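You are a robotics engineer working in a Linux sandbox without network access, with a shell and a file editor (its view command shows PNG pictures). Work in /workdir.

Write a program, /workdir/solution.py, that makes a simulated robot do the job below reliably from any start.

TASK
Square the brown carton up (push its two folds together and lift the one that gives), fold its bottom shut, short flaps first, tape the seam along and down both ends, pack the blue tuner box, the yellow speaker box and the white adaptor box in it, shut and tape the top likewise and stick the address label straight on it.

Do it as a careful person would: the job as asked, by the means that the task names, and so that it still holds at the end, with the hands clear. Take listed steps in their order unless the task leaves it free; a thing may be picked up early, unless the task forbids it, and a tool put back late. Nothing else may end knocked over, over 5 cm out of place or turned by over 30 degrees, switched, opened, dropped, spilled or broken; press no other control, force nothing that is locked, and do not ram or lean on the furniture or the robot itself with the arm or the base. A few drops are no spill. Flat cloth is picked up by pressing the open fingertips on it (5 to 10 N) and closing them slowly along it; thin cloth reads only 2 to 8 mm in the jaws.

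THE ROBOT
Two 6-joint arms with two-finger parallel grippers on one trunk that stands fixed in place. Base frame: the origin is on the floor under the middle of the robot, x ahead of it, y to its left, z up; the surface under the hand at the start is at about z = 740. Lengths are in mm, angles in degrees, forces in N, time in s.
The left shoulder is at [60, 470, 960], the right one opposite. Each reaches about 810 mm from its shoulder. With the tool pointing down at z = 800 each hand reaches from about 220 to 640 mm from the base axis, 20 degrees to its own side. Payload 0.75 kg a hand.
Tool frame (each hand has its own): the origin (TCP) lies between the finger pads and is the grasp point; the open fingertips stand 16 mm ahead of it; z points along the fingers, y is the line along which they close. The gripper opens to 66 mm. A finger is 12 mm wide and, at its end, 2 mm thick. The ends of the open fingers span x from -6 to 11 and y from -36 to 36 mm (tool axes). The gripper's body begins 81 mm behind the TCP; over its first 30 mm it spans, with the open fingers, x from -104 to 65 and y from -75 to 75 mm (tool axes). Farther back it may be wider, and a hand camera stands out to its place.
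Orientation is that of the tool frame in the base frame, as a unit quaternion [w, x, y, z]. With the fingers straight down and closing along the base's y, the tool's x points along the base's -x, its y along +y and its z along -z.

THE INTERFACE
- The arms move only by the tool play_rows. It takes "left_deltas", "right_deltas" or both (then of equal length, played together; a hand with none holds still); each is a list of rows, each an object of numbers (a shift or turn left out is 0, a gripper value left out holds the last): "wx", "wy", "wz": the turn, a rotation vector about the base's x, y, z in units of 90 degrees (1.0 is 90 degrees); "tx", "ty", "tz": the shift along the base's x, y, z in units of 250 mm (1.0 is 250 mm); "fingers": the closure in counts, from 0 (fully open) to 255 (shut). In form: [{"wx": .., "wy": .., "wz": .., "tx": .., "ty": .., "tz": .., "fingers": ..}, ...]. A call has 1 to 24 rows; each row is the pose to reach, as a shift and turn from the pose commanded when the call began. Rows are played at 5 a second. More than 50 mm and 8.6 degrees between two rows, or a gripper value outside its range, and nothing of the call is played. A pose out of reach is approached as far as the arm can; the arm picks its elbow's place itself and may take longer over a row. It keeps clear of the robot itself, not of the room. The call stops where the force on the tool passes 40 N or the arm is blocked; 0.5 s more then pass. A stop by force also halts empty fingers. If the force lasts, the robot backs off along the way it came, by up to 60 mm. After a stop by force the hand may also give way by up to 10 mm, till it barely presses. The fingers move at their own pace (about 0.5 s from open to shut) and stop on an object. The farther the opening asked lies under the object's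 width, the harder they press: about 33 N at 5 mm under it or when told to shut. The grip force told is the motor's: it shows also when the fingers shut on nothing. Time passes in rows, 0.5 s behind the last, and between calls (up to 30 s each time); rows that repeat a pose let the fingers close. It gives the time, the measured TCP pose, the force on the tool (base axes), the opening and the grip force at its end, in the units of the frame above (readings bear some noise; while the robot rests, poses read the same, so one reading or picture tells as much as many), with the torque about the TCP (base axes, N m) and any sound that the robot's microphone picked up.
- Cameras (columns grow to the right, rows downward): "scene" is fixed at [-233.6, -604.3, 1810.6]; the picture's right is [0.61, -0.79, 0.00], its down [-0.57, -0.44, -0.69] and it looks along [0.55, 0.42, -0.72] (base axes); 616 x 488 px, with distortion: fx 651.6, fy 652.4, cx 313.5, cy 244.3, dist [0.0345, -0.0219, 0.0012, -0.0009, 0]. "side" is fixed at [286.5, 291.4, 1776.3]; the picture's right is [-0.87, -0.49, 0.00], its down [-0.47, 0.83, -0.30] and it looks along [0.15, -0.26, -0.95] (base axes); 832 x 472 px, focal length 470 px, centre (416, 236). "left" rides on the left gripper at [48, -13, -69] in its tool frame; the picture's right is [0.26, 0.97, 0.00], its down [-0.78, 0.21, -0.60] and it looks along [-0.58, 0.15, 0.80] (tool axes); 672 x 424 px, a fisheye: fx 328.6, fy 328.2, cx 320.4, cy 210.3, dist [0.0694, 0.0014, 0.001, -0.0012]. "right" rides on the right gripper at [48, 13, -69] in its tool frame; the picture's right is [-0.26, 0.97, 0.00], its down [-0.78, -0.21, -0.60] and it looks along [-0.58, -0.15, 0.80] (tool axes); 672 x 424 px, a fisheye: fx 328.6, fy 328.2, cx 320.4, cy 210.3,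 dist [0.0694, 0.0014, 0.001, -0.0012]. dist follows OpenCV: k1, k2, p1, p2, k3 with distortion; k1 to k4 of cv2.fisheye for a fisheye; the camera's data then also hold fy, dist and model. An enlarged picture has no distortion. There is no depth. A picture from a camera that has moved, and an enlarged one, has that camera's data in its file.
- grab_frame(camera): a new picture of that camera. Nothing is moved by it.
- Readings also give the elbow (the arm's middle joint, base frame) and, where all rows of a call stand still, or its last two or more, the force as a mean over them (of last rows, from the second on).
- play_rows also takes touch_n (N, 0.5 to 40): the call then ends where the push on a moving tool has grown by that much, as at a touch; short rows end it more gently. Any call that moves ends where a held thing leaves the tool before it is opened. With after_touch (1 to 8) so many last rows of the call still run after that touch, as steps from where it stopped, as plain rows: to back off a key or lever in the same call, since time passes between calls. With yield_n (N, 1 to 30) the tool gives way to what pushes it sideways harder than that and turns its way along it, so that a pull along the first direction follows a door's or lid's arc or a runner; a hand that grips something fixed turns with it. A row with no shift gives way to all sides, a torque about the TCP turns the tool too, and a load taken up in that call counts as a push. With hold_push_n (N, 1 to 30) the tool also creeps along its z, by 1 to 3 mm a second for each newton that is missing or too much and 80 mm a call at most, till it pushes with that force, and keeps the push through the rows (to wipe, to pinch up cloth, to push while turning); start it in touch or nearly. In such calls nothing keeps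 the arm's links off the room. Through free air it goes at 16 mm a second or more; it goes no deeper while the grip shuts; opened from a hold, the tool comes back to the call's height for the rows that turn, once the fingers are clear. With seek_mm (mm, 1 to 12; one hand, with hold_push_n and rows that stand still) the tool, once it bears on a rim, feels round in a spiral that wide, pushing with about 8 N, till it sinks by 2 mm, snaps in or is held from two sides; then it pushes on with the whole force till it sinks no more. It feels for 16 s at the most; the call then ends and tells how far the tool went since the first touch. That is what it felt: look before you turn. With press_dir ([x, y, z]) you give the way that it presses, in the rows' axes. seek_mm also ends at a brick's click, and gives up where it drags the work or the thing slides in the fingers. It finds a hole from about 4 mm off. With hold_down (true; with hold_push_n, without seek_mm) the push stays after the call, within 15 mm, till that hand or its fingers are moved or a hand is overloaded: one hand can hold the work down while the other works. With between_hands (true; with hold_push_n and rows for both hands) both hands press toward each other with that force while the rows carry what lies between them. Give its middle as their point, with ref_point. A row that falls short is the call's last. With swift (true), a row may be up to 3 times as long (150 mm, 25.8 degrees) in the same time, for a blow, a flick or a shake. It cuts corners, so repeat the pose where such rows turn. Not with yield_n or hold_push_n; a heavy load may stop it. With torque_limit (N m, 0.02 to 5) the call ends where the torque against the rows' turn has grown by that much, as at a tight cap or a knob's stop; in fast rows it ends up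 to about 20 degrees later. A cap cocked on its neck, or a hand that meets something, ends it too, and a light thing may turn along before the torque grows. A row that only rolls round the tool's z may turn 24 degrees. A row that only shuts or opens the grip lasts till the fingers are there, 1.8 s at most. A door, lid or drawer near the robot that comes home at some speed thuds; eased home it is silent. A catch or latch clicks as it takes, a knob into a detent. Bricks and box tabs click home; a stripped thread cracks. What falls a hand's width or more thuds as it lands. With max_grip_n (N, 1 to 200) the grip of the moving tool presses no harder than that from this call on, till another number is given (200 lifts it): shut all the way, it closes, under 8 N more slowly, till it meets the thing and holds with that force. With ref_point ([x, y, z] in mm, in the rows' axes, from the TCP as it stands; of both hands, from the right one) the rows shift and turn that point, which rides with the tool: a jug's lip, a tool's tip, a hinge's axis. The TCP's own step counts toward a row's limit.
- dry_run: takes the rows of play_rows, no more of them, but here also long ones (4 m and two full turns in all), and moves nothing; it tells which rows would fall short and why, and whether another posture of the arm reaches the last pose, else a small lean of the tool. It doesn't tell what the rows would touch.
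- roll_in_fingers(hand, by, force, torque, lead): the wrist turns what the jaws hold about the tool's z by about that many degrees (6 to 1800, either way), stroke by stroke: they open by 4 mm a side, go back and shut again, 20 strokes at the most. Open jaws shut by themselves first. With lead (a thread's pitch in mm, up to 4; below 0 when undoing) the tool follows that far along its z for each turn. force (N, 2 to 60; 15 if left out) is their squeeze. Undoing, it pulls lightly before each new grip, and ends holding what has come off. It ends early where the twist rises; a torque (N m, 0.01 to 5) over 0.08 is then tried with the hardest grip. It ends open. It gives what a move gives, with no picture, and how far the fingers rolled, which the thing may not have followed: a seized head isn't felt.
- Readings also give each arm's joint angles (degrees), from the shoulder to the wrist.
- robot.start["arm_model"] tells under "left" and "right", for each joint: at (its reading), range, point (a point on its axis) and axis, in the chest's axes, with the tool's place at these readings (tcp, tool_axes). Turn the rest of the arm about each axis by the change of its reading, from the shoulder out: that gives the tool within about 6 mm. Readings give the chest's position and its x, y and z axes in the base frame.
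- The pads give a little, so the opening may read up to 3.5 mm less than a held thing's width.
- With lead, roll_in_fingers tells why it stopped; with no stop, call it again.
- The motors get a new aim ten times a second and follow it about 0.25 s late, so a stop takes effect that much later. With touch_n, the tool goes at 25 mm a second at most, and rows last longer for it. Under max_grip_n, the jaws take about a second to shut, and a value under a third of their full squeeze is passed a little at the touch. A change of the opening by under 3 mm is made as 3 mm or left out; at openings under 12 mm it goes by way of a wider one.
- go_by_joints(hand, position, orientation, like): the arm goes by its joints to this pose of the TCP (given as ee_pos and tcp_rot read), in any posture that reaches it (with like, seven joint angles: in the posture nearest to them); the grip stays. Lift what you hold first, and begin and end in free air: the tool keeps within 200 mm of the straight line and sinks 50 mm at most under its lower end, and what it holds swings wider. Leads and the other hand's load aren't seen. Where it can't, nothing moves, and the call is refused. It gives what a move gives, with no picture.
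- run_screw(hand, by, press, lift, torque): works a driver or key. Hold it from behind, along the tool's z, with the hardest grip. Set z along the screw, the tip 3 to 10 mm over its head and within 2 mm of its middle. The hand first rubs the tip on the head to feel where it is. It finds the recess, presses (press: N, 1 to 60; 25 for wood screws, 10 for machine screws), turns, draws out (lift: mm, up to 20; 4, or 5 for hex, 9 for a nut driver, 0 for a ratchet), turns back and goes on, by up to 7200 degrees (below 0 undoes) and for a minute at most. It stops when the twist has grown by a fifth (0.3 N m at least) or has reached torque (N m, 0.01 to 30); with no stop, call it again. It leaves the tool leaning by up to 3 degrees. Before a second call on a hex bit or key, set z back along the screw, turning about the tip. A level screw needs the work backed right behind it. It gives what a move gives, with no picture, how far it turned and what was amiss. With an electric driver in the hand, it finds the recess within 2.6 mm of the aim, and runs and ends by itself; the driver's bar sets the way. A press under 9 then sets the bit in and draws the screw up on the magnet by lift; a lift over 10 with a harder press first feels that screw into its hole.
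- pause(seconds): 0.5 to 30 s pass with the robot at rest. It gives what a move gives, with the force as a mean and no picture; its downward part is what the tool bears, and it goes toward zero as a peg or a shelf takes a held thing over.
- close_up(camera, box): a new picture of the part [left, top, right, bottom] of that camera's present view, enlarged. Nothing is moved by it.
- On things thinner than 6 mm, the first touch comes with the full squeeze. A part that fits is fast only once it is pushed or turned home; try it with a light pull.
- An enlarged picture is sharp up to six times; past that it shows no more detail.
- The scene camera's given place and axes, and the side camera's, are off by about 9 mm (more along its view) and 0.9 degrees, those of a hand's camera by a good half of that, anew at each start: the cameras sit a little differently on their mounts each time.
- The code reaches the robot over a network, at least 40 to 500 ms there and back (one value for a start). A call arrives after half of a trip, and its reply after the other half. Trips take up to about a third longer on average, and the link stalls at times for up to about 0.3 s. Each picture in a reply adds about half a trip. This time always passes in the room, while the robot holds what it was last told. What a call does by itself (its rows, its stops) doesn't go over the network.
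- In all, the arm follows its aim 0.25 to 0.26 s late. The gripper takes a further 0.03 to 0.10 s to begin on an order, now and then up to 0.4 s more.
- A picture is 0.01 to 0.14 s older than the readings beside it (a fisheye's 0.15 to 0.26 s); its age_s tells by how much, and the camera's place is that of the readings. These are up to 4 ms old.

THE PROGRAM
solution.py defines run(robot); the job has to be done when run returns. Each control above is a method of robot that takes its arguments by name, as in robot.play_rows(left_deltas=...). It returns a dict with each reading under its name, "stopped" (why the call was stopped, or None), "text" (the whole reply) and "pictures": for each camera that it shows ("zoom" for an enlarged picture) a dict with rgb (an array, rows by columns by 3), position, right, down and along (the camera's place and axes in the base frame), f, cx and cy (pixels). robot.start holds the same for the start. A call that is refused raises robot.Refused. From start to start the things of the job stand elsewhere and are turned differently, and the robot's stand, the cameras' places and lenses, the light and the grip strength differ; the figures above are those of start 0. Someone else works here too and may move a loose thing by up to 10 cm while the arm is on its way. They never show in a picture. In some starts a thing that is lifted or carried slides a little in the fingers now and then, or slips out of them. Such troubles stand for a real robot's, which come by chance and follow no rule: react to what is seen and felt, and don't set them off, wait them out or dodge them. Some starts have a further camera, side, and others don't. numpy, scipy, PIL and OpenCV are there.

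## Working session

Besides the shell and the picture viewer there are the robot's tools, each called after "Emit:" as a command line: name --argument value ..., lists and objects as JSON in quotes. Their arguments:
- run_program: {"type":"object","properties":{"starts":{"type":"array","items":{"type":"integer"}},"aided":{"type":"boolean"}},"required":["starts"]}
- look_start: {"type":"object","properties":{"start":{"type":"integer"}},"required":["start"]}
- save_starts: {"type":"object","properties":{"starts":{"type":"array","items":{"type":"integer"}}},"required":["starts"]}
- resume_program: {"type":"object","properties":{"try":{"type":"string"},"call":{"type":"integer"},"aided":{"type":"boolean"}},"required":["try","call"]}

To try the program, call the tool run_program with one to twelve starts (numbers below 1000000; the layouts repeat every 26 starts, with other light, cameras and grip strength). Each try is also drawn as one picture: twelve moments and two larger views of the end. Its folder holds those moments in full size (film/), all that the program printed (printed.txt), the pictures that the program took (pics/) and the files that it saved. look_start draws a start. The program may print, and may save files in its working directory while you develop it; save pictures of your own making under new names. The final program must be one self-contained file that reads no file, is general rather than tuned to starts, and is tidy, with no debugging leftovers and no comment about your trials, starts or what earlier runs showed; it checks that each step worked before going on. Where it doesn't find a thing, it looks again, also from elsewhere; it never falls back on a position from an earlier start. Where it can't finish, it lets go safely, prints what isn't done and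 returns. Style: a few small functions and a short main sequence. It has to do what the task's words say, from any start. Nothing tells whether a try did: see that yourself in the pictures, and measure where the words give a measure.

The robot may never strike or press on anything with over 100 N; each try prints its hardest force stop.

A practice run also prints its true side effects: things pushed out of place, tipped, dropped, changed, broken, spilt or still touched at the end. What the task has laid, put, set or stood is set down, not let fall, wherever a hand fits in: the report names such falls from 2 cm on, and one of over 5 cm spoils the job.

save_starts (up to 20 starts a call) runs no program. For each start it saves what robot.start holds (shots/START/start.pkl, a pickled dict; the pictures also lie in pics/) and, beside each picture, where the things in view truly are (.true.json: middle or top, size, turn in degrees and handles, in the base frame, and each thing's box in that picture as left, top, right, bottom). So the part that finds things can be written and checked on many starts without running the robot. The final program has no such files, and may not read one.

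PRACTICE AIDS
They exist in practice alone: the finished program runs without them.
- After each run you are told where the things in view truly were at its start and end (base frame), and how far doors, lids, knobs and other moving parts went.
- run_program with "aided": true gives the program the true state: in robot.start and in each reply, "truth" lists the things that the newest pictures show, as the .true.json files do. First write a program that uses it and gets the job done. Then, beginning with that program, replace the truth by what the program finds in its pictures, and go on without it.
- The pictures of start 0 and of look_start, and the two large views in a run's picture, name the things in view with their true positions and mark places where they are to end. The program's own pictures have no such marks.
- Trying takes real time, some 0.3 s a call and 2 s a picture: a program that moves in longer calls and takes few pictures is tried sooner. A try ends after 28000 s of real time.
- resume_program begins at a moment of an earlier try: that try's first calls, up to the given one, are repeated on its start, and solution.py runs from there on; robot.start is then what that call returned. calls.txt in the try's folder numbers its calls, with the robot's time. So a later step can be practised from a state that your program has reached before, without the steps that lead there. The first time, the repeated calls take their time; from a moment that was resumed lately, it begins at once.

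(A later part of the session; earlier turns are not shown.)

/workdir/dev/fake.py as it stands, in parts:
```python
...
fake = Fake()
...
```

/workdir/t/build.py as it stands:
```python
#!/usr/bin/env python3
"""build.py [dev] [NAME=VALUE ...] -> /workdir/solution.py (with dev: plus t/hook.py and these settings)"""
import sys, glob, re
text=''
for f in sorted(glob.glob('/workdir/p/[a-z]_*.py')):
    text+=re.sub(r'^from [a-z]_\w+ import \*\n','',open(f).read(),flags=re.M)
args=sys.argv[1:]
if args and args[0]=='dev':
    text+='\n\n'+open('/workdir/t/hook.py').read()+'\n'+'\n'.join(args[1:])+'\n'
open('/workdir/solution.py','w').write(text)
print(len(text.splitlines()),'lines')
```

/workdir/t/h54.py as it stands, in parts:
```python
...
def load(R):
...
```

Emit:
run_program --starts '[7,0,10,18]' --aided true

```text
start 7: the program ran to its end; ended at 111 s after 45 calls; force stops 1, the hardest at 42 N; side effects: spares carton left is still touched; picture: runs/056_start7/film.png
truly, at the start (base frame, mm): brown carton middle [391.0, 70.0, 742.0], turned -90.0 degrees; blue tuner box middle [547.0, 318.0, 768.0], turned -86.0 degrees; brown carton inside top [346.0, 70.0, 829.0], turned -90.0 degrees; yellow speaker box middle [452.0, 317.0, 766.0], turned -89.0 degrees; white adaptor box middle [352.0, 316.0, 772.0], turned -92.0 degrees; address label middle [513.0, -354.0, 823.0], turned -95.0 degrees; brown carton back wall middle [391.0, -100.0, 752.0], turned to 178.0 degrees (shut 90.0, open 0.0); brown carton back bottom flap middle [298.0, -100.0, 752.0], turned to 0.1 degrees (shut 90.0, open 0.0); brown carton right wall middle [392.0, -135.0, 745.0], turned to 2.0 degrees (shut 90.0, open 0.0); brown carton right bottom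 flap middle [302.0, -136.0, 745.0], turned to -0.1 degrees (shut 90.0, open 0.0); brown carton back top flap middle [485.0, -99.0, 752.0], turned to 0.1 degrees (shut 90.0, open 0.0); order board middle [442.0, 317.0, 744.0], turned -89.0 degrees; brown carton right top flap middle [482.0, -135.0, 745.0], turned to -0.1 degrees (shut 90.0, open 0.0); brown carton front bottom flap middle [297.0, 69.0, 742.0], turned to -0.0 degrees (shut 90.0, open 0.0); brown carton left wall middle [390.0, 105.0, 749.0], turned to 2.0 degrees (shut 90.0, open 0.0); brown carton left bottom flap middle [300.0, 105.0, 749.0], turned to 0.1 degrees (shut 90.0, open 0.0)
truly, at the end (base frame, mm): brown carton middle [480.0, -38.0, 742.0], turned -93.0 degrees; blue tuner box middle [547.0, 318.0, 768.0], turned -86.0 degrees; brown carton inside top [435.0, -36.0, 828.0], turned -93.0 degrees; yellow speaker box middle [452.0, 317.0, 766.0], turned -89.0 degrees; white adaptor box middle [352.0, 316.0, 772.0], turned -92.0 degrees; address label middle [513.0, -354.0, 823.0], turned -95.0 degrees; brown carton left wall middle [483.0, 11.0, 791.0], turned to 32.3 degrees (shut 90.0, open 0.0); brown carton left bottom flap middle [393.0, 16.0, 791.0], turned to 0.1 degrees (shut 90.0, open 0.0); brown carton back wall middle [472.0, -182.0, 836.0], turned to 147.7 degrees (shut 90.0, open 0.0); brown carton back bottom flap middle [378.0, -176.0, 836.0], turned to 0.1 degrees (shut 90.0, open 0.0); brown carton front bottom flap middle [386.0, -33.0, 742.0], turned to 0.0 degrees (shut 90.0, open 0.0); brown carton right bottom flap middle [379.0, -226.0, 787.0], turned to -0.1 degrees (shut 90.0, open 0.0); brown carton left top flap middle [572.0, 6.0, 791.0], turned to 0.1 degrees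 (shut 90.0, open 0.0); brown carton back top flap middle [565.0, -187.0, 836.0], turned to 0.1 degrees (shut 90.0, open 0.0); brown carton front top flap middle [574.0, -44.0, 742.0], turned to 0.0 degrees (shut 90.0, open 0.0); brown carton right top flap middle [559.0, -236.0, 787.0], turned to -0.1 degrees (shut 90.0, open 0.0)
truly, parts that move: brown carton back wall turns from 90 (shut) to 0 (open) degrees: 178 at the start, 92 to 178 on the way, 147.7 at the end; brown carton back bottom flap turns from 90 (shut) to 0 (open) degrees: 0.1 at the start, 0.1 to 0.1 on the way, 0.1 at the end; brown carton right wall turns from 90 (shut) to 0 (open) degrees: 2 at the start, 2 to 88 on the way, 73.6 at the end; brown carton right bottom flap turns from 90 (shut) to 0 (open) degrees: -0.1 at the start, -0.1 to -0.1 on the way, -0.1 at the end; brown carton back top flap turns from 90 (shut) to 0 (open) degrees: 0.1 at the start, 0.1 to 0.1 on the way, 0.1 at the end; brown carton right top flap turns from 90 (shut) to 0 (open) degrees: -0.1 at the start, -0.1 to -0.1 on the way, -0.1 at the end; brown carton front bottom flap turns from 90 (shut) to 0 (open) degrees: -0 at the start, -0 to 0.1 on the way, 0 at the end; brown carton left wall turns from 90 (shut) to 0 (open) degrees: 2 at the start, 2 to 88 on the way, 32.3 at the end
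failed in pop Trouble('stopped in row 11 (right hand): the force on the tool passed its limit at 42 N (the reading

start 0: the program ran to its end; ended at 96 s after 45 calls; force stops 1, the hardest at 43 N; side effects: spares carton left is still touched; picture: runs/056_start0/film.png
truly, at the start (base frame, mm): brown carton middle [432.0, -24.0, 742.0], turned -88.0 degrees; blue tuner box middle [438.0, 407.0, 768.0], turned 5.0 degrees; brown carton inside top [387.0, -26.0, 829.0], turned -88.0 degrees; yellow speaker box middle [440.0, 312.0, 766.0], turned 1.0 degrees; white adaptor box middle [442.0, 212.0, 772.0], turned -2.0 degrees; address label middle [522.0, -402.0, 823.0], turned -89.0 degrees; order board middle [440.0, 302.0, 744.0], turned 1.0 degrees; brown carton front bottom flap middle [338.0, -27.0, 742.0], turned to -0.0 degrees (shut 90.0, open 0.0); brown carton back bottom flap middle [343.0, -197.0, 752.0], turned to 0.1 degrees (shut 90.0, open 0.0); brown carton left bottom flap middle [341.0, 8.0, 749.0], turned to 0.1 degrees (shut 90.0, open 0.0); brown carton back wall middle [437.0, -194.0, 752.0], turned to 178.0 degrees (shut 90.0, open 0.0); brown carton left wall middle [431.0, 11.0, 749.0], turned to 2.0 degrees (shut 90.0, open 0.0); brown carton right bottom flap middle [348.0, -232.0, 745.0], turned to -0.1 degrees (shut 90.0, open 0.0); brown carton right wall middle [438.0, -230.0, 745.0], turned to 2.0 degrees (shut 90.0, open 0.0); brown carton left top flap middle [521.0, 14.0, 749.0], turned to 0.1 degrees (shut 90.0, open 0.0); brown carton front top flap middle [526.0, -21.0, 742.0], turned to -0.0 degrees (shut 90.0, open 0.0)
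truly, at the end (base frame, mm): brown carton middle [478.0, -157.0, 742.0], turned -89.0 degrees; blue tuner box middle [438.0, 407.0, 768.0], turned 5.0 degrees; brown carton inside top [434.0, -157.0, 828.0], turned -89.0 degrees; yellow speaker box middle [440.0, 312.0, 766.0], turned 1.0 degrees; white adaptor box middle [442.0, 212.0, 772.0], turned -2.0 degrees; address label middle [522.0, -402.0, 823.0], turned -89.0 degrees; brown carton left wall middle [476.0, -38.0, 829.0], turned to 88.0 degrees (shut 90.0, open 0.0); brown carton left bottom flap middle [386.0, -39.0, 829.0], turned to 0.1 degrees (shut 90.0, open 0.0); brown carton right wall middle [480.0, -281.0, 829.0], turned to 88.0 degrees (shut 90.0, open 0.0); brown carton back wall middle [478.0, -162.0, 915.0], turned to 92.0 degrees (shut 90.0, open 0.0); brown carton right bottom flap middle [390.0, -283.0, 828.0], turned to -0.1 degrees (shut 90.0, open 0.0); brown carton back bottom flap middle [384.0, -164.0, 915.0], turned to 0.1 degrees (shut 90.0, open 0.0); brown carton left top flap middle [566.0, -36.0, 829.0], turned to 0.1 degrees (shut 90.0, open 0.0); brown carton right top flap middle [570.0, -280.0, 828.0], turned to -0.1 degrees (shut 90.0, open 0.0); brown carton back top flap middle [572.0, -161.0, 915.0], turned to 0.1 degrees (shut 90.0, open 0.0); brown carton front bottom flap middle [384.0, -158.0, 742.0], turned to 0.0 degrees (shut 90.0, open 0.0)
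truly, parts that move: brown carton front bottom flap turns from 90 (shut) to 0 (open) degrees: -0 at the start, -0 to -0 on the way, 0 at the end; brown carton back bottom flap turns from 90 (shut) to 0 (open) degrees: 0.1 at the start, 0.1 to 0.1 on the way, 0.1 at the end; brown carton left bottom flap turns from 90 (shut) to 0 (open) degrees: 0.1 at the start, 0.1 to 0.1 on the way, 0.1 at the end; brown carton back wall turns from 90 (shut) to 0 (open) degrees: 178 at the start, 91.9 to 178 on the way, 92 at the end; brown carton left wall turns from 90 (shut) to 0 (open) degrees: 2 at the start, 2 to 88.1 on the way, 88 at the end; brown carton right bottom flap turns from 90 (shut) to 0 (open) degrees: -0.1 at the start, -0.1 to -0.1 on the way, -0.1 at the end; brown carton right wall turns from 90 (shut) to 0 (open) degrees: 2 at the start, 2 to 88.1 on the way, 88 at the end; brown carton left top flap turns from 90 (shut) to 0 (open) degrees: 0.1 at the start, 0.1 to 0.1 on the way, 0.1 at the end
failed in pop Trouble('stopped in row 9 (right hand): the force on the tool passed its limit at 43 N (the readings

start 10: the program ran to its end; ended at 111 s after 47 calls; force stops 1, the hardest at 40 N; side effects: none; picture: runs/056_start10/film.png
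truly, at the start (base frame, mm): brown carton middle [480.0, 158.0, 743.0], turned -90.0 degrees; blue tuner box middle [576.0, 454.0, 768.0], turned -94.0 degrees; brown carton inside top [436.0, 159.0, 829.0], turned -90.0 degrees; yellow speaker box middle [482.0, 466.0, 766.0], turned -97.0 degrees; white adaptor box middle [383.0, 479.0, 772.0], turned -100.0 degrees; address label middle [538.0, -205.0, 823.0], turned -96.0 degrees; brown carton back bottom flap middle [386.0, -12.0, 753.0], turned to 0.0 degrees (shut 90.0, open 0.0); brown carton back wall middle [480.0, -12.0, 753.0], turned to 178.0 degrees (shut 90.0, open 0.0); brown carton front bottom flap middle [386.0, 158.0, 743.0], turned to -0.0 degrees (shut 90.0, open 0.0); brown carton left bottom flap middle [390.0, 193.0, 749.0], turned to 0.1 degrees (shut 90.0, open 0.0); brown carton back top flap middle [574.0, -12.0, 753.0], turned to 0.0 degrees (shut 90.0, open 0.0); brown carton left wall middle [480.0, 193.0, 749.0], turned to 2.0 degrees (shut 90.0, open 0.0); label feeder middle [564.0, -208.0, 785.0], turned -96.0 degrees; packing board middle [463.0, -252.0, 744.0], turned -96.0 degrees; brown carton front top flap middle [574.0, 158.0, 742.0], turned to 0.0 degrees (shut 90.0, open 0.0); order board middle [472.0, 467.0, 744.0], turned -97.0 degrees
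truly, at the end (base frame, mm): brown carton middle [486.0, 143.0, 742.0], turned -102.0 degrees; blue tuner box middle [576.0, 454.0, 768.0], turned -94.0 degrees; brown carton inside top [443.0, 152.0, 828.0], turned -102.0 degrees; yellow speaker box middle [482.0, 466.0, 766.0], turned -97.0 degrees; white adaptor box middle [383.0, 479.0, 772.0], turned -100.0 degrees; address label middle [538.0, -205.0, 823.0], turned -96.0 degrees; brown carton left bottom flap middle [408.0, 207.0, 786.0], turned to 0.1 degrees (shut 90.0, open 0.0); brown carton left wall middle [496.0, 188.0, 786.0], turned to 28.5 degrees (shut 90.0, open 0.0); brown carton back wall middle [456.0, -3.0, 827.0], turned to 151.5 degrees (shut 90.0, open 0.0); brown carton back bottom flap middle [364.0, 16.0, 827.0], turned to -1.1 degrees (shut 90.0, open 0.0); brown carton front bottom flap middle [395.0, 162.0, 742.0], turned to 0.1 degrees (shut 90.0, open 0.0); brown carton right bottom flap middle [359.0, -30.0, 783.0], turned to 1.2 degrees (shut 90.0, open 0.0); brown carton left top flap middle [584.0, 170.0, 786.0], turned to 0.0 degrees (shut 90.0, open 0.0); brown carton back top flap middle [548.0, -22.0, 827.0], turned to 0.0 degrees (shut 90.0, open 0.0); order board middle [472.0, 467.0, 744.0], turned -97.0 degrees; brown carton front top flap middle [578.0, 124.0, 742.0], turned to 0.3 degrees (shut 90.0, open 0.0)
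truly, parts that move: brown carton back bottom flap turns from 90 (shut) to 0 (open) degrees: 0 at the start, -1.3 to 0 on the way, -1.1 at the end; brown carton back wall turns from 90 (shut) to 0 (open) degrees: 178 at the start, 94.5 to 178 on the way, 151.5 at the end; brown carton front bottom flap turns from 90 (shut) to 0 (open) degrees: -0 at the start, -0 to 0.1 on the way, 0.1 at the end; brown carton left bottom flap turns from 90 (shut) to 0 (open) degrees: 0.1 at the start, 0.1 to 0.1 on the way, 0.1 at the end; brown carton back top flap turns from 90 (shut) to 0 (open) degrees: 0 at the start, 0 to 0 on the way, 0 at the end; brown carton left wall turns from 90 (shut) to 0 (open) degrees: 2 at the start, 2 to 85.6 on the way, 28.5 at the end; brown carton front top flap turns from 90 (shut) to 0 (open) degrees: 0 at the start, 0 to 0.3 on the way, 0.3 at the end; brown carton right bottom flap turns from 90 (shut) to 0 (open) degrees: 0.2 at the start, 0.2 to 1.2 on the way, 1.2 at the end
failed in pop Trouble('stopped in row 15 (right hand): the force on the tool passed its limit at 40 N (the reading

start 18: the program ran to its end; ended at 237 s after 114 calls; force stops 0; side effects: none; picture: runs/056_start18/film.png
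truly, at the start (base frame, mm): brown carton middle [428.0, 117.0, 747.0], turned -66.0 degrees; blue tuner box middle [550.0, 379.0, 768.0], turned -92.0 degrees; brown carton inside top [387.0, 98.0, 833.0], turned -66.0 degrees; yellow speaker box middle [456.0, 389.0, 766.0], turned -96.0 degrees; white adaptor box middle [356.0, 399.0, 772.0], turned -99.0 degrees; address label middle [516.0, -260.0, 823.0], turned -93.0 degrees; brown carton back bottom flap middle [410.0, -77.0, 755.0], turned to -0.8 degrees (shut 90.0, open 0.0); brown carton front bottom flap middle [342.0, 79.0, 746.0], turned to 0.0 degrees (shut 90.0, open 0.0); brown carton left bottom flap middle [332.0, 113.0, 753.0], turned to 0.0 degrees (shut 90.0, open 0.0); brown carton back wall middle [496.0, -39.0, 755.0], turned to 178.0 degrees (shut 90.0, open 0.0); brown carton left wall middle [414.0, 149.0, 754.0], turned to 2.0 degrees (shut 90.0, open 0.0); order board middle [446.0, 390.0, 744.0], turned -96.0 degrees; brown carton left top flap middle [496.0, 185.0, 755.0], turned to -0.3 degrees (shut 90.0, open 0.0); brown carton front top flap middle [514.0, 154.0, 748.0], turned to 0.7 degrees (shut 90.0, open 0.0); brown carton back top flap middle [582.0, -1.0, 755.0], turned to 0.0 degrees (shut 90.0, open 0.0); label feeder middle [542.0, -261.0, 785.0], turned -93.0 degrees
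truly, at the end (base frame, mm): brown carton middle [481.0, 105.0, 742.0], turned -90.0 degrees; blue tuner box middle [550.0, 379.0, 768.0], turned -92.0 degrees; brown carton inside top [436.0, 105.0, 828.0], turned -90.0 degrees; yellow speaker box middle [456.0, 389.0, 766.0], turned -96.0 degrees; white adaptor box middle [357.0, 399.0, 772.0], turned -99.0 degrees; address label middle [516.0, -262.0, 823.0], turned -92.0 degrees; brown carton back bottom flap middle [386.0, -64.0, 752.0], turned to -0.9 degrees (shut 90.0, open 0.0); brown carton right bottom flap middle [390.0, -100.0, 745.0], turned to 0.9 degrees (shut 90.0, open 0.0); brown carton left bottom flap middle [391.0, 141.0, 749.0], turned to -1.0 degrees (shut 90.0, open 0.0); brown carton back wall middle [480.0, -65.0, 752.0], turned to 178.0 degrees (shut 90.0, open 0.0); brown carton left wall middle [481.0, 140.0, 749.0], turned to 2.0 degrees (shut 90.0, open 0.0); brown carton front bottom flap middle [387.0, 105.0, 743.0], turned to 1.1 degrees (shut 90.0, open 0.0); label feeder middle [542.0, -263.0, 785.0], turned -92.0 degrees; order board middle [446.0, 390.0, 744.0], turned -96.0 degrees; brown carton back top flap middle [574.0, -65.0, 752.0], turned to -1.0 degrees (shut 90.0, open 0.0); packing board middle [444.0, -315.0, 744.0], turned -92.0 degrees
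truly, parts that move: brown carton back bottom flap turns from 90 (shut) to 0 (open) degrees: -0.8 at the start, -2.4 to -0.8 on the way, -0.9 at the end; brown carton front bottom flap turns from 90 (shut) to 0 (open) degrees: 0 at the start, 0 to 1.3 on the way, 1.1 at the end; brown carton left bottom flap turns from 90 (shut) to 0 (open) degrees: 0 at the start, -1.1 to 0 on the way, -1 at the end; brown carton back wall turns from 90 (shut) to 0 (open) degrees: 178 at the start, 178 to 178 on the way, 178 at the end; brown carton left wall turns from 90 (shut) to 0 (open) degrees: 2 at the start, 2 to 2 on the way, 2 at the end; brown carton left top flap turns from 90 (shut) to 0 (open) degrees: -0.3 at the start, -5.3 to -0.3 on the way, -0.6 at the end; brown carton front top flap turns from 90 (shut) to 0 (open) degrees: 0.7 at the start, 0.5 to 5.8 on the way, 0.5 at the end; brown carton back top flap turns from 90 (shut) to 0 (open) degrees: 0 at the start, -1.6 to 0 on the way, -1 at the end
failed in pop Trouble('the folds do not give')
```

```bash
cd /workdir; sed -n '13,200p' runs/056_start7/log.txt | cut -c1-210 | grep -v travel; echo; tail -n 16 runs/056_start0/log.txt | cut -c1-200;  tail -n 8 runs/056_start10/log.txt | cut -c1-200
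```

```text
  #12 t25 survey r tip[329 -124 984] e[0 -1 0][0 0 0] gap66.0 q[45 7 95 16 66 8]  
  #15 t32 survey l tip[509 257 958] e[2 0 0][0 0 0] gap66.0 q[1 42 76 73 98 67]  
  #15 t32 survey r tip[506 -256 958] e[-1 1 1][0 0 0] gap66.0 q[1 42 77 73 98 67]  
  #18 t37 survey l tip[343 278 923] e[1 0 -2][0 0 0] gap66.0 q[-1 4 143 85 66 -20]  
  #18 t37 survey r tip[341 -277 924] e[0 0 -1][0 0 0] gap66.0 q[-1 3 143 85 66 -20]  
FIND #20 survey/take_stock order board at [445 315 748] yaw -89.8 moved [13 -56 0][0 0 -90] [] found 0.33 0.48 0.73 cpu 2.7 | true-est [-3 2 -4] yaw 0.8 tilt 0
FIND #20 survey/take_stock blue tuner box at [555 316 768] yaw -86.2 moved [110 1 0][0 0 4] [] found 0.00 0.76 cpu 0.7 | true-est [-8 2 0] yaw 0.2 tilt 0
FIND #20 survey/take_stock yellow speaker box at [457 316 767] yaw -89.6 moved [12 1 0][0 0 0] [] found 0.82 cpu 0.3 | true-est [-5 1 -1] yaw 0.6 tilt 0
FIND #20 survey/take_stock white adaptor box at [356 316 772] yaw -92.9 moved [-89 1 0][0 0 -3] [] found 0.08 0.77 cpu 0.8 | true-est [-4 0 0] yaw 0.9 tilt 0
FIND #20 survey/take_stock label at [514 -362 823] yaw -5.8 moved [22 -43 0][0 0 -6] [] found 0.89 cpu 0.3 | true-est [-1 8 0] yaw 0.8 tilt 0
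FIND #20 survey/take_stock tape gun at [428 -481 776] yaw -3.0 moved [6 2 -1][0 0 3] [] found 0.38 0.38 0.38 cpu 2.6 | true-est [-7 8 1] yaw -2.0 tilt 0
PEEK #21  true-est [-2 4 0] rot [-0.  -0.1  0.7] res 1 wall [2] b:- 0 0 -0 t:- - - -
== 1 pop from call 22 t 51
  #25 t63 pop/drag_flat l tip[391 143 749] e[-3 1 0][0 0 0] gap0.0 q[45 33 103 0 32 -1] P[0 0 -6]  
  #25 t63 pop/drag_flat r tip[389 -172 753] e[-3 -4 -1][-1 0 0] gap0.0 q[42 30 108 1 30 -4] P[0 0 -6]  
  #26 t66 pop/drag_flat l tip[478 125 750] e[0 3 1][0 0 0] gap0.0 q[39 44 81 3 43 -11] P[2 0 -6]  
  #26 t66 pop/drag_flat r tip[462 -191 753] e[0 -4 -1][0 0 0] gap0.0 q[34 36 97 3 36 -10] P[2 0 -6]  
  #27 t68 pop/drag_flat l tip[478 125 788] e[0 2 -1][0 0 0] gap0.0 q[39 40 80 3 48 -11]  
  #27 t68 pop/drag_flat r tip[464 -190 794] e[2 -2 0][0 0 -1] gap0.0 q[34 31 95 2 42 -9]  
FIND #31 drag_flat/see_carton carton at [473 -36 747] yaw -3.5 moved [3 2 0][0 0 -1] [2 0 0 0 0 0] found 0.93 cpu 0.4 | true-est [-2 3 0] rot [-0.  -0.   0.9] res 0 wall [2] b:0 0 0 -0 t:- - 0 -0
  #35 t88 pop/press_folds l tip[455 190 741] e[-1 3 0][0 1 0] gap0.0 q[27 39 95 30 41 92] P[0 0 -6]  
  #35 t88 pop/press_folds r tip[428 -234 751] e[-3 0 -1][0 1 0] gap29.9 q[29 33 103 10 41 25] P[0 0 -3]  
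  #36 t90 pop/press_folds l tip[456 180 740] e[0 2 -1][0 0 0] gap0.0 q[28 40 94 29 41 93] P[-1 -10 -6]  
  #36 t90 pop/press_folds r tip[428 -221 752] e[-4 2 0][0 0 1] gap31.5 q[31 33 101 9 42 27] P[1 10 -3]  
  #37 t92 press_folds/squeeze l tip[456 179 741] e[0 1 0][0 0 0] gap0.0 q[28 40 94 29 41 93] P[-1 -12 -6]  
  #37 t92 press_folds/squeeze r tip[429 -222 752] e[-3 2 0][-1 0 0] gap31.9 q[31 34 101 9 42 28] P[1 12 0]  
  #38 t94 press_folds/squeeze l tip[456 178 740] e[0 0 -1][0 0 0] gap0.0 q[28 40 94 29 41 93] P[-1 -12 -6]  
  #38 t94 press_folds/squeeze r tip[430 -221 769] e[-2 2 -1][0 0 1] gap32.0 q[31 31 101 9 44 27] P[1 12 0]  
  #39 t96 press_folds/squeeze l tip[457 178 740] e[0 0 -1][1 0 0] gap0.0 q[28 40 94 29 41 93] P[-1 -24 -6]  
  #39 t96 press_folds/squeeze r tip[430 -220 773] e[-2 4 1][-1 0 1] gap33.8 q[31 31 100 8 45 28] P[1 24 0]  
  #40 t98 press_folds/squeeze l tip[456 176 740] e[-1 -3 -1][0 -1 -1] gap0.0 q[29 40 94 29 41 93] P[-1 -20 -6]  
  #40 t98 press_folds/squeeze r tip[429 -217 800] e[-3 7 3][0 -1 1] gap32.6 q[32 28 100 8 48 29] P[1 20 0]  
  #41 t101 press_folds/squeeze l tip[454 171 741] e[-3 -7 0][0 0 -1] gap0.0 q[29 40 94 30 41 93] P[-1 -12 -6]  
  #41 t101 press_folds/squeeze r tip[428 -214 823] e[-4 8 2][0 0 1] gap30.9 q[30 24 101 14 49 24] P[1 12 0]  
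  #42 t103 open_out/arc l tip[458 155 741] e[3 7 0][1 0 0] gap0.0 q[31 42 90 27 42 98] P[0 -5 -4]  
  #42 t103 open_out/arc r tip[433 -224 837] e[1 -3 1][-1 0 0] gap31.2 q[25 21 105 25 46 12] P[0 5 0]  
  #43 t107 open_out/arc l tip[451 42 741] e[3 5 0][0 0 0] gap0.0 q[39 50 76 36 42 102] P[0 -5 -4]  
  #43 t107 open_out/arc r tip[436 -213 920] e[3 4 16][1 -2 0] gap29.9 q[22 12 104 35 53 6] P[0 5 0]  
  #44 t110 open_out/arc l tip[445 92 740] e[-10 -55 -1][-1 1 0] gap0.0 q[37 46 83 28 43 104] P[0 -2 -4]  STOP stopped in row 11 (right hand): the force on the tool passed its limit at 42 N (the readin
  #44 t110 open_out/arc r tip[437 -201 923] e[4 16 85][13 -3 -1] gap29.6 q[22 12 105 39 50 4] P[0 2 0]  STOP stopped in row 11 (right hand): the force on the tool passed its limit at 42 N (the readin
FAILED 1 pop Trouble('stopped in row 11 (right hand): the force on the tool passed its limit at 42 N (the readings are from after the stop); the commanded pose is now the measured one') <lambda>:1590/pop:939/op
PEEK #45  true-est [8 3 83] rot [ -4.2 -15.8  -1.5] res 97 wall [74] b:0 0 0 -0 t:- 0 0 -0

  #38 t82 press_folds/squeeze l tip[442 110 740] e[0 2 0][0 0 0] gap0.0 q[37 43 88 26 40 108] P[0 -12 -6]  
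  #38 t82 press_folds/squeeze r tip[445 -294 769] e[0 0 -1][0 0 1] gap31.3 q[21 29 105 10 44 13] P[0 12 0]  
  #39 t84 press_folds/squeeze l tip[443 110 741] e[1 2 0][1 0 -1] gap0.0 q[37 43 87 25 40 108] P[0 -24 -6]  
  #39 t84 press_folds/squeeze r tip[445 -293 773] e[0 2 1][-1 0 1] gap33.1 q[22 29 105 9 44 14] P[0 24 0]  
  #40 t86 press_folds/squeeze l tip[442 107 741] e[-1 -1 0][1 0 -1] gap0.0 q[37 43 87 26 40 108] P[0 -20 -6]  
  #40 t86 press_folds/squeeze r tip[446 -290 800] e[0 5 3][0 0 2] gap31.9 q[22 25 104 9 48 14] P[0 20 0]  
  #41 t88 press_folds/squeeze l tip[441 104 741] e[-2 -4 0][0 0 -1] gap0.0 q[37 43 87 26 40 108] P[0 -12 -6]  
  #41 t88 press_folds/squeeze r tip[443 -286 822] e[-3 8 1][0 0 1] gap30.6 q[20 22 105 15 50 9] P[0 12 0]  
  #42 t90 open_out/arc l tip[447 86 740] e[5 9 0][1 0 0] gap0.0 q[39 46 82 24 42 113] P[0 -5 -4]  
  #42 t90 open_out/arc r tip[448 -295 838] e[2 -4 2][-1 -1 0] gap31.0 q[15 20 107 25 50 -2] P[0 5 0]  
  #43 t94 open_out/arc l tip[448 -29 741] e[4 4 0][0 0 0] gap0.0 q[46 58 60 28 44 119] P[0 -5 -4]  
  #43 t94 open_out/arc r tip[450 -285 921] e[4 3 17][1 -2 0] gap29.5 q[11 12 104 35 61 -7] P[0 5 0]  
  #44 t96 open_out/arc l tip[439 8 745] e[-4 -68 4][-2 0 0] gap0.0 q[45 53 68 23 45 121] P[0 -2 -4]  STOP stopped in row 9 (right hand): the force on the tool passed its limit at 43 N (the reading
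  #44 t96 open_out/arc r tip[450 -274 922] e[4 14 84][12 -3 -1] gap29.5 q[11 12 105 38 59 -8] P[0 2 0]  STOP stopped in row 9 (right hand): the force on the tool passed its limit at 43 N (the reading
FAILED 1 pop Trouble('stopped in row 9 (right hand): the force on the tool passed its limit at 43 N (the readings are from after the stop); the commanded pose is now the measured one') <lambda>:1590/p
PEEK #45  true-est [2 1 82] rot [1.5 0.8 2.5] res 90 wall [88] b:0 0 0 -0 t:0 0 0 -
  #44 t102 open_out/arc l tip[465 313 739] e[2 9 -2][1 0 0] gap0.0 q[11 36 102 30 44 72] P[-1 -5 -4]  
  #44 t102 open_out/arc r tip[417 -62 839] e[2 0 3][0 0 0] gap31.1 q[44 33 84 17 48 41] P[1 5 0]  
  #45 t106 open_out/arc l tip[449 198 738] e[1 3 -3][0 0 0] gap0.0 q[23 40 99 43 42 72] P[-1 -5 -4]  
  #45 t106 open_out/arc r tip[417 -54 919] e[1 4 15][2 -1 0] gap29.4 q[42 24 87 27 47 34] P[1 5 0]  
  #46 t110 open_out/arc l tip[458 283 740] e[-4 -21 -1][0 0 -1] gap0.0 q[15 36 103 32 43 73] P[0 -2 -4]  STOP stopped in row 15 (right hand): the force on the tool passed its limit at 40 N (the readin
  #46 t110 open_out/arc r tip[420 -35 921] e[3 23 83][15 -4 -1] gap26.2 q[43 24 88 31 41 31] P[0 2 0]  STOP stopped in row 15 (right hand): the force on the tool passed its limit at 40 N (the readin
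FAILED 1 pop Trouble('stopped in row 15 (right hand): the force on the tool passed its limit at 40 N (the readings are from after the stop); the commanded pose is now the measured one') <lambda>:1590/
PEEK #47  true-est [5 -32 54] rot [-17.7  -3.7  -3. ] res 36 wall [36] b:0 0 -1 1 t:0 0 0 -
```

```bash
cd /workdir; grep -v travel runs/056_start18/log.txt | sed -n '19,75p' | cut -c1-190; python3 dev/mont.py 056_start7 film/ -c 4 -s .55; ls runs/056_start7 runs/056_start7/film
```

```text
FIND #20 survey/take_stock blue tuner box at [558 385 761] yaw 87.3 moved [105 -8 -1][0 0 3] [] found 0.00 0.79 cpu 0.7 | true-est [-8 -6 7] yaw 0.7 tilt 0
FIND #20 survey/take_stock yellow speaker box at [462 394 759] yaw 85.4 moved [9 2 -2][0 0 1] [] found 0.68 0.66 0.66 cpu 1.5 | true-est [-6 -5 7] yaw -1.4 tilt 0
FIND #20 survey/take_stock white adaptor box at [363 399 767] yaw 80.3 moved [-90 7 0][0 0 -4] [] found 0.11 0.69 0.69 cpu 1.6 | true-est [-7 0 5] yaw 0.7 tilt 0
FIND #20 survey/take_stock label at [523 -262 821] yaw -3.2 moved [-47 -1 -2][0 0 -3] [] found 0.70 0.70 0.70 cpu 1.7 | true-est [-7 2 2] yaw 0.2 tilt 0
FIND #20 survey/take_stock tape gun at [440 -383 773] yaw -4.7 moved [5 4 -1][0 0 -2] [] found 0.39 0.38 0.38 cpu 2.7 | true-est [-12 1 4] yaw 1.7 tilt 0
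PEEK #21  true-est [-8 0 4] rot [ 0.8 -0.   0.2] res 0 wall [2] b:0 0 -1 1 t:1 -0 - -
== 1 pop from call 22 t 44
  #26 t57 pop/drag_flat l tip[403 188 749] e[-2 2 0][0 0 0] gap0.0 q[41 31 108 -8 31 27] P[0 0 -6]  
  #26 t57 pop/drag_flat r tip[527 -100 749] e[-3 -2 -5][-1 1 0] gap0.0 q[36 57 56 8 59 -36] P[0 0 -6]  
  #27 t60 pop/drag_flat l tip[480 207 749] e[-2 0 0][0 0 0] gap0.0 q[30 38 94 7 37 -24] P[0 2 -6]  
  #27 t60 pop/drag_flat r tip[454 -102 749] e[-4 -1 -5][0 0 0] gap0.0 q[43 44 81 -1 43 3] P[0 2 -6]  
  #28 t62 pop/drag_flat l tip[485 210 790] e[2 3 1][0 0 0] gap0.0 q[30 33 93 5 42 -23]  
  #28 t62 pop/drag_flat r tip[456 -102 795] e[-3 0 1][0 0 0] gap0.0 q[43 39 81 0 48 2]  
FIND #32 drag_flat/see_carton carton at [505 47 746] yaw 8.8 moved [35 -1 -1][0 0 13] [2 0 0 0 0 0] found 0.90 cpu 0.4 | true-est [-7 0 1] rot [1.5 0.3 0.1] res 1 wall [2] b:1 -1 -1 1 t:- -1
  #35 t75 pop/drag_flat l tip[478 207 748] e[-3 2 -1][0 0 0] gap0.0 q[32 37 95 1 36 -5] P[0 0 -6]  
  #35 t75 pop/drag_flat r tip[527 -103 750] e[-1 -2 -4][0 1 0] gap0.0 q[37 55 59 4 55 -19] P[0 0 -6]  
  #36 t78 pop/drag_flat l tip[478 204 749] e[-4 -3 0][0 0 0] gap0.0 q[31 38 95 7 37 -24] P[-2 0 -6]  
  #36 t78 pop/drag_flat r tip[453 -102 750] e[-5 -1 -4][0 1 0] gap0.0 q[43 44 81 -1 44 3] P[-2 0 -6]  
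  #37 t79 pop/drag_flat l tip[485 207 792] e[3 0 3][0 -1 0] gap0.0 q[30 33 93 6 42 -23]  
  #37 t79 pop/drag_flat r tip[456 -99 798] e[-2 3 4][0 0 0] gap0.0 q[43 39 80 0 49 3]  
FIND #41 drag_flat/see_carton carton at [499 44 744] yaw 6.6 moved [29 -3 -3][0 0 11] [2 0 0 0 0 0] found 0.94 cpu 0.5 | true-est [-7 1 3] rot [-0.  -0.  -0.3] res 0 wall [2] b:1 -1 -1 - t:-
  #44 t93 pop/drag_flat l tip[476 205 748] e[-5 2 -1][0 0 0] gap0.0 q[32 37 95 2 36 -8] P[0 0 -6]  
  #44 t93 pop/drag_flat r tip[515 -107 750] e[-1 -2 -4][0 1 0] gap0.0 q[37 52 65 4 53 -16] P[0 0 -6]  
  #45 t95 pop/drag_flat l tip[478 205 748] e[-4 -2 -1][0 0 0] gap0.0 q[31 38 94 7 37 -24] P[-2 0 -6]  
  #45 t95 pop/drag_flat r tip[456 -102 750] e[-3 0 -4][0 0 0] gap0.0 q[43 44 81 -1 44 3] P[-2 0 -6]  
  #46 t96 pop/drag_flat l tip[483 207 790] e[1 0 1][0 0 0] gap0.0 q[30 33 93 6 43 -23]  
  #46 t96 pop/drag_flat r tip[457 -99 796] e[-2 3 2][0 0 0] gap0.0 q[43 39 80 -1 49 3]  
FIND #50 drag_flat/see_carton carton at [493 43 744] yaw 3.3 moved [23 -4 -3][0 0 8] [2 0 0 0 0 0] found 0.94 cpu 0.5 | true-est [-6 1 3] rot [-0.   0.  -0.3] res 0 wall [2] b:1 -1 -1 - t:- 
  #53 t112 pop/press_folds l tip[445 266 739] e[-5 3 -2][0 1 0] gap0.0 q[18 34 107 34 37 84] P[0 0 -6]  
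  #53 t112 pop/press_folds r tip[478 -155 772] e[3 2 19][1 -1 -2] gap30.3 q[34 43 79 8 54 28] P[0 0 -3]  
  #54 t114 pop/press_folds l tip[447 246 739] e[-4 -8 -2][0 0 -1] gap0.0 q[21 35 106 34 36 86] P[1 -10 -6]  
  #54 t114 pop/press_folds r tip[465 -134 752] e[-9 13 0][1 0 1] gap29.7 q[37 46 77 9 54 27] P[-1 10 -3]  
  #55 t116 press_folds/squeeze l tip[449 246 740] e[-2 -8 -1][0 0 -1] gap0.0 q[21 35 106 34 36 86] P[1 -12 -6]  
  #55 t116 press_folds/squeeze r tip[464 -128 754] e[-10 19 2][1 0 2] gap29.7 q[37 46 76 9 54 28] P[-1 12 0]  
  #56 t117 press_folds/squeeze l tip[449 245 740] e[-2 -8 -1][0 0 -1] gap0.0 q[21 35 106 34 36 86] P[1 -12 -6]  
  #56 t117 press_folds/squeeze r tip[464 -126 777] e[-10 21 6][1 0 2] gap29.7 q[37 43 76 9 56 28] P[-1 12 0]  
  #57 t119 press_folds/squeeze l tip[449 245 739] e[-2 -9 -2][0 -1 -1] gap0.0 q[21 35 105 34 36 86] P[1 -24 -6]  
  #57 t119 press_folds/squeeze r tip[452 -108 783] e[-22 39 11][2 -1 4] gap29.7 q[40 43 76 9 56 28] P[-1 24 0]  
  #58 t121 press_folds/squeeze l tip[450 244 739] e[-1 -10 -2][0 -1 -2] gap0.0 q[21 35 105 34 35 86] P[1 -20 -6]  
  #58 t121 press_folds/squeeze r tip[453 -112 806] e[-21 35 9][2 0 3] gap29.7 q[39 40 75 9 59 28] P[-1 20 0]  
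  #59 t123 press_folds/squeeze l tip[450 243 740] e[-1 -10 -1][0 -1 -1] gap0.0 q[21 35 105 34 36 86] P[1 -12 -6]  
  #59 t123 press_folds/squeeze r tip[464 -128 827] e[-10 19 6][1 0 2] gap29.7 q[36 37 78 13 59 24] P[-1 12 0]  
  #60 t125 press_folds/squeeze l tip[450 244 739] e[-1 -10 -2][0 -1 -1] gap0.0 q[21 35 105 34 36 86] P[1 -10 -6]  
  #60 t125 press_folds/squeeze r tip[467 -131 760] e[-7 16 5][1 0 1] gap29.7 q[37 45 76 9 54 27] P[-1 10 0]  
  #61 t128 pop/press_folds l tip[450 263 779] e[-1 -1 -2][0 0 0] gap0.0 q[18 29 107 31 41 89]  
  #61 t128 pop/press_folds r tip[478 -156 794] e[3 2 2][0 0 0] gap29.7 q[34 41 77 8 58 27]  
FIND #65 pop/see_carton carton at [496 31 744] yaw 3.9 moved [3 -12 -3][0 0 1] [2 0 0 1 0 0] found 0.93 cpu 0.5 | true-est [-7 1 3] rot [-0.2 -0.1  0.1] res 0 wall [2] b:1 -1 -1 - t:- -1 -1 
  #68 t143 pop/drag_flat l tip[483 191 749] e[-2 0 0][0 0 0] gap0.0 q[33 39 91 3 38 -11] P[0 0 -6]  
  #68 t143 pop/drag_flat r tip[502 -119 750] e[-4 0 -4][0 1 0] gap0.0 q[37 49 72 3 49 -14] P[0 0 -6]  
  #69 t145 pop/drag_flat l tip[479 206 748] e[-3 -1 -1][0 0 0] gap0.0 q[30 38 95 7 37 -24] P[-2 1 -6]  
  #69 t145 pop/drag_flat r tip[455 -101 750] e[-3 1 -4][0 1 0] gap0.0 q[43 44 80 0 44 2] P[-2 1 -6]  
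  #70 t147 pop/drag_flat l tip[484 207 788] e[2 0 -1][0 0 0] gap0.0 q[30 33 93 6 42 -23]  
  #70 t147 pop/drag_flat r tip[457 -100 796] e[-1 2 2][0 0 0] gap0.0 q[43 39 80 0 49 2]  
FIND #74 drag_flat/see_carton carton at [476 46 745] yaw -2.1 moved [6 -1 -2][0 0 2] [2 0 0 1 0 0] found 0.89 cpu 0.4 | true-est [-6 1 3] rot [-0.2 -0.1 -0.2] res 0 wall [2] b:1 -1 -1 - t:- 
  #77 t163 pop/press_folds l tip[450 272 740] e[-4 3 -1][0 1 0] gap0.0 q[17 35 105 33 40 80] P[0 0 -6]  
  #77 t163 pop/press_folds r tip[439 -155 750] e[0 -3 -2][0 0 0] gap30.0 q[37 40 88 8 47 35] P[0 0 -3]  
  #78 t165 pop/press_folds l tip[449 247 739] e[-4 -12 -2][0 0 -1] gap0.0 q[20 36 103 33 39 81] P[0 -10 -6]  
/workdir/runs/056_start7 12 (1408, 660)
runs/056_start7:
calls.txt
film
film.png
find_031.pkl
log.txt
peek_021.jpg
peek_045.jpg
pics
printed.txt
solution.py
step_1.pkl
steps.txt

runs/056_start7/film:
00_0s.png
01_9s.png
02_25s.png
03_32s.png
04_38s.png
05_56s.png
06_63s.png
07_80s.png
08_86s.png
09_92s.png
10_107s.png
11_111s.png
```

```bash
cd /workdir
cat dev/e13.py; python3 - <<'EOF'
import pickle
L=pickle.load(open('/workdir/dev/layouts.pkl','rb'))
print([(k,[l[n]['centre'][2] for n in ('brown carton','brown carton back wall') if n in l]) for k,l in L.items()])
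EOF
grep -n "truebias" -r dev/*.py | head -3
```

```text
def stood(p, yaw=0.0):
    """Carton frame, bottom up, y along +Y."""
    return pose([p[0], p[1], TABLE + 137.2], rz(yaw) @ np.column_stack([-Z, Y, X]))
def run(robot):
    b = Bot(robot); restore(b, '/workdir/runs/023_start7/hang.pkl'); cams()
    C, s = true_carton(b); K = np.linalg.inv(C) @ b.want('right')
    G = stood([420, 40])
    b.move(right=pose([0, 0, 20]) @ G @ K, mm=15); b.move(right=G @ K, mm=6); C, s = watch(b)
    b.move(right=[G @ K] * 3, rf=100)
    T = b.want('right'); b.move(right=pose(T[:3, 3] - 50 * T[:3, 2], T[:3, :3]), mm=15); C, s = watch(b)
    keep(b, "stand"); C = C if gap(C, G)[0] < 30 else G
    def grip(C, wall, i, up=0):
        side = 1 if i == 0 else -1
        F = C @ panel(i, wall); y = C[:3, 1]
        return tool(put(F, [86.5 - 25, 0, 0]) + side * 80 * y + up * Z, -Z * cosd(35) - side * y * sind(35), x=-side * y)
    w0 = s['wall']
    def both(w, up=0):
        M = C @ pose([0, 85 * (cosd(w) - cosd(w0)), -85 * (sind(w) - sind(w0))]) 
        return dict(left=grip(M, w, 0, up), right=grip(M, w, 2, up))
    a = both(w0, 60)
    b.move(**{h: posture(h, [a[h]] + [both(w)[h] for w in (w0, 90, 150)], b.q[h]) for h in SIDE}, lf=100, rf=100, free=1)
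    b.move(**a, free=1)
    b.move(**both(w0), mm=15); watch(b)
    b.move(**{h: [T] * 3 for h, T in both(w0).items()}, lf=255, rf=255); watch(b)
    for ws in ((45, 60, 75, 90), (105, 120), (135, 145)):
        b.move(**{h: [both(w, 5)[h] for w in ws] for h in SIDE}, mm=10); watch(b)
    keep(b, 'over', C=C, w0=w0)
    b.move(**{h: [both(w, 5)[h] for w in (135, 120, 105, 90)] for h in SIDE}, mm=10); b.move(**both(90), mm=5); watch(b)
    keep(b, 'square', C=C, w0=w0)
    b.move(**{h: [T] * 3 for h, T in both(90).items()}, lf=0, rf=0); watch(b)
    b.move(**both(90, 70), mm=15); watch(b)
    keep(b, 'free')
[(0, [742.0, 752.0]), (1, [742.0, 752.0]), (2, [743.0, 755.0]), (3, [743.0, 754.0]), (4, [743.0, 753.0]), (5, [742.0, 753.0]), (6, [743.0, 753.0]), (7, [742.0, 752.0]), (8, [743.0, 754.0]), (9, [743.0, 755.0]), (10, [743.0, 753.0]), (11, [742.0, 752.0]), (12, [742.0, 753.0]), (13, [742.0, 753.0]), (14, [742.0, 752.0]), (15, [742.0, 752.0]), (16, [743.0, 753.0]), (17, [742.0, 752.0]), (18, [747.0, 755.0]), (19, [742.0, 752.0]), (20, [742.0, 752.0]), (21, [742.0, 752.0]), (22, [743.0, 754.0]), (23, [752.0]), (24, [742.0, 752.0]), (25, [742.0, 752.0])]
dev/cal3.py:25:    pickle.dump(({'left':sols[1][:16],'right':sols[1][16:32]},C),open(R+'/truebias.pkl','wb'))
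dev/cal4.py:8:    views,things,mount=load(R); b=B(); b.mount=mount; bias,C=pickle.load(open(R+'/truebias.pkl','rb')); flat=carton(2.0)
dev/col1.py:4:    views,things,mount=load(R); b=B(); b.mount=mount; bias,C=pickle.load(open(R+'/truebias.pkl','rb')); out=[]
```

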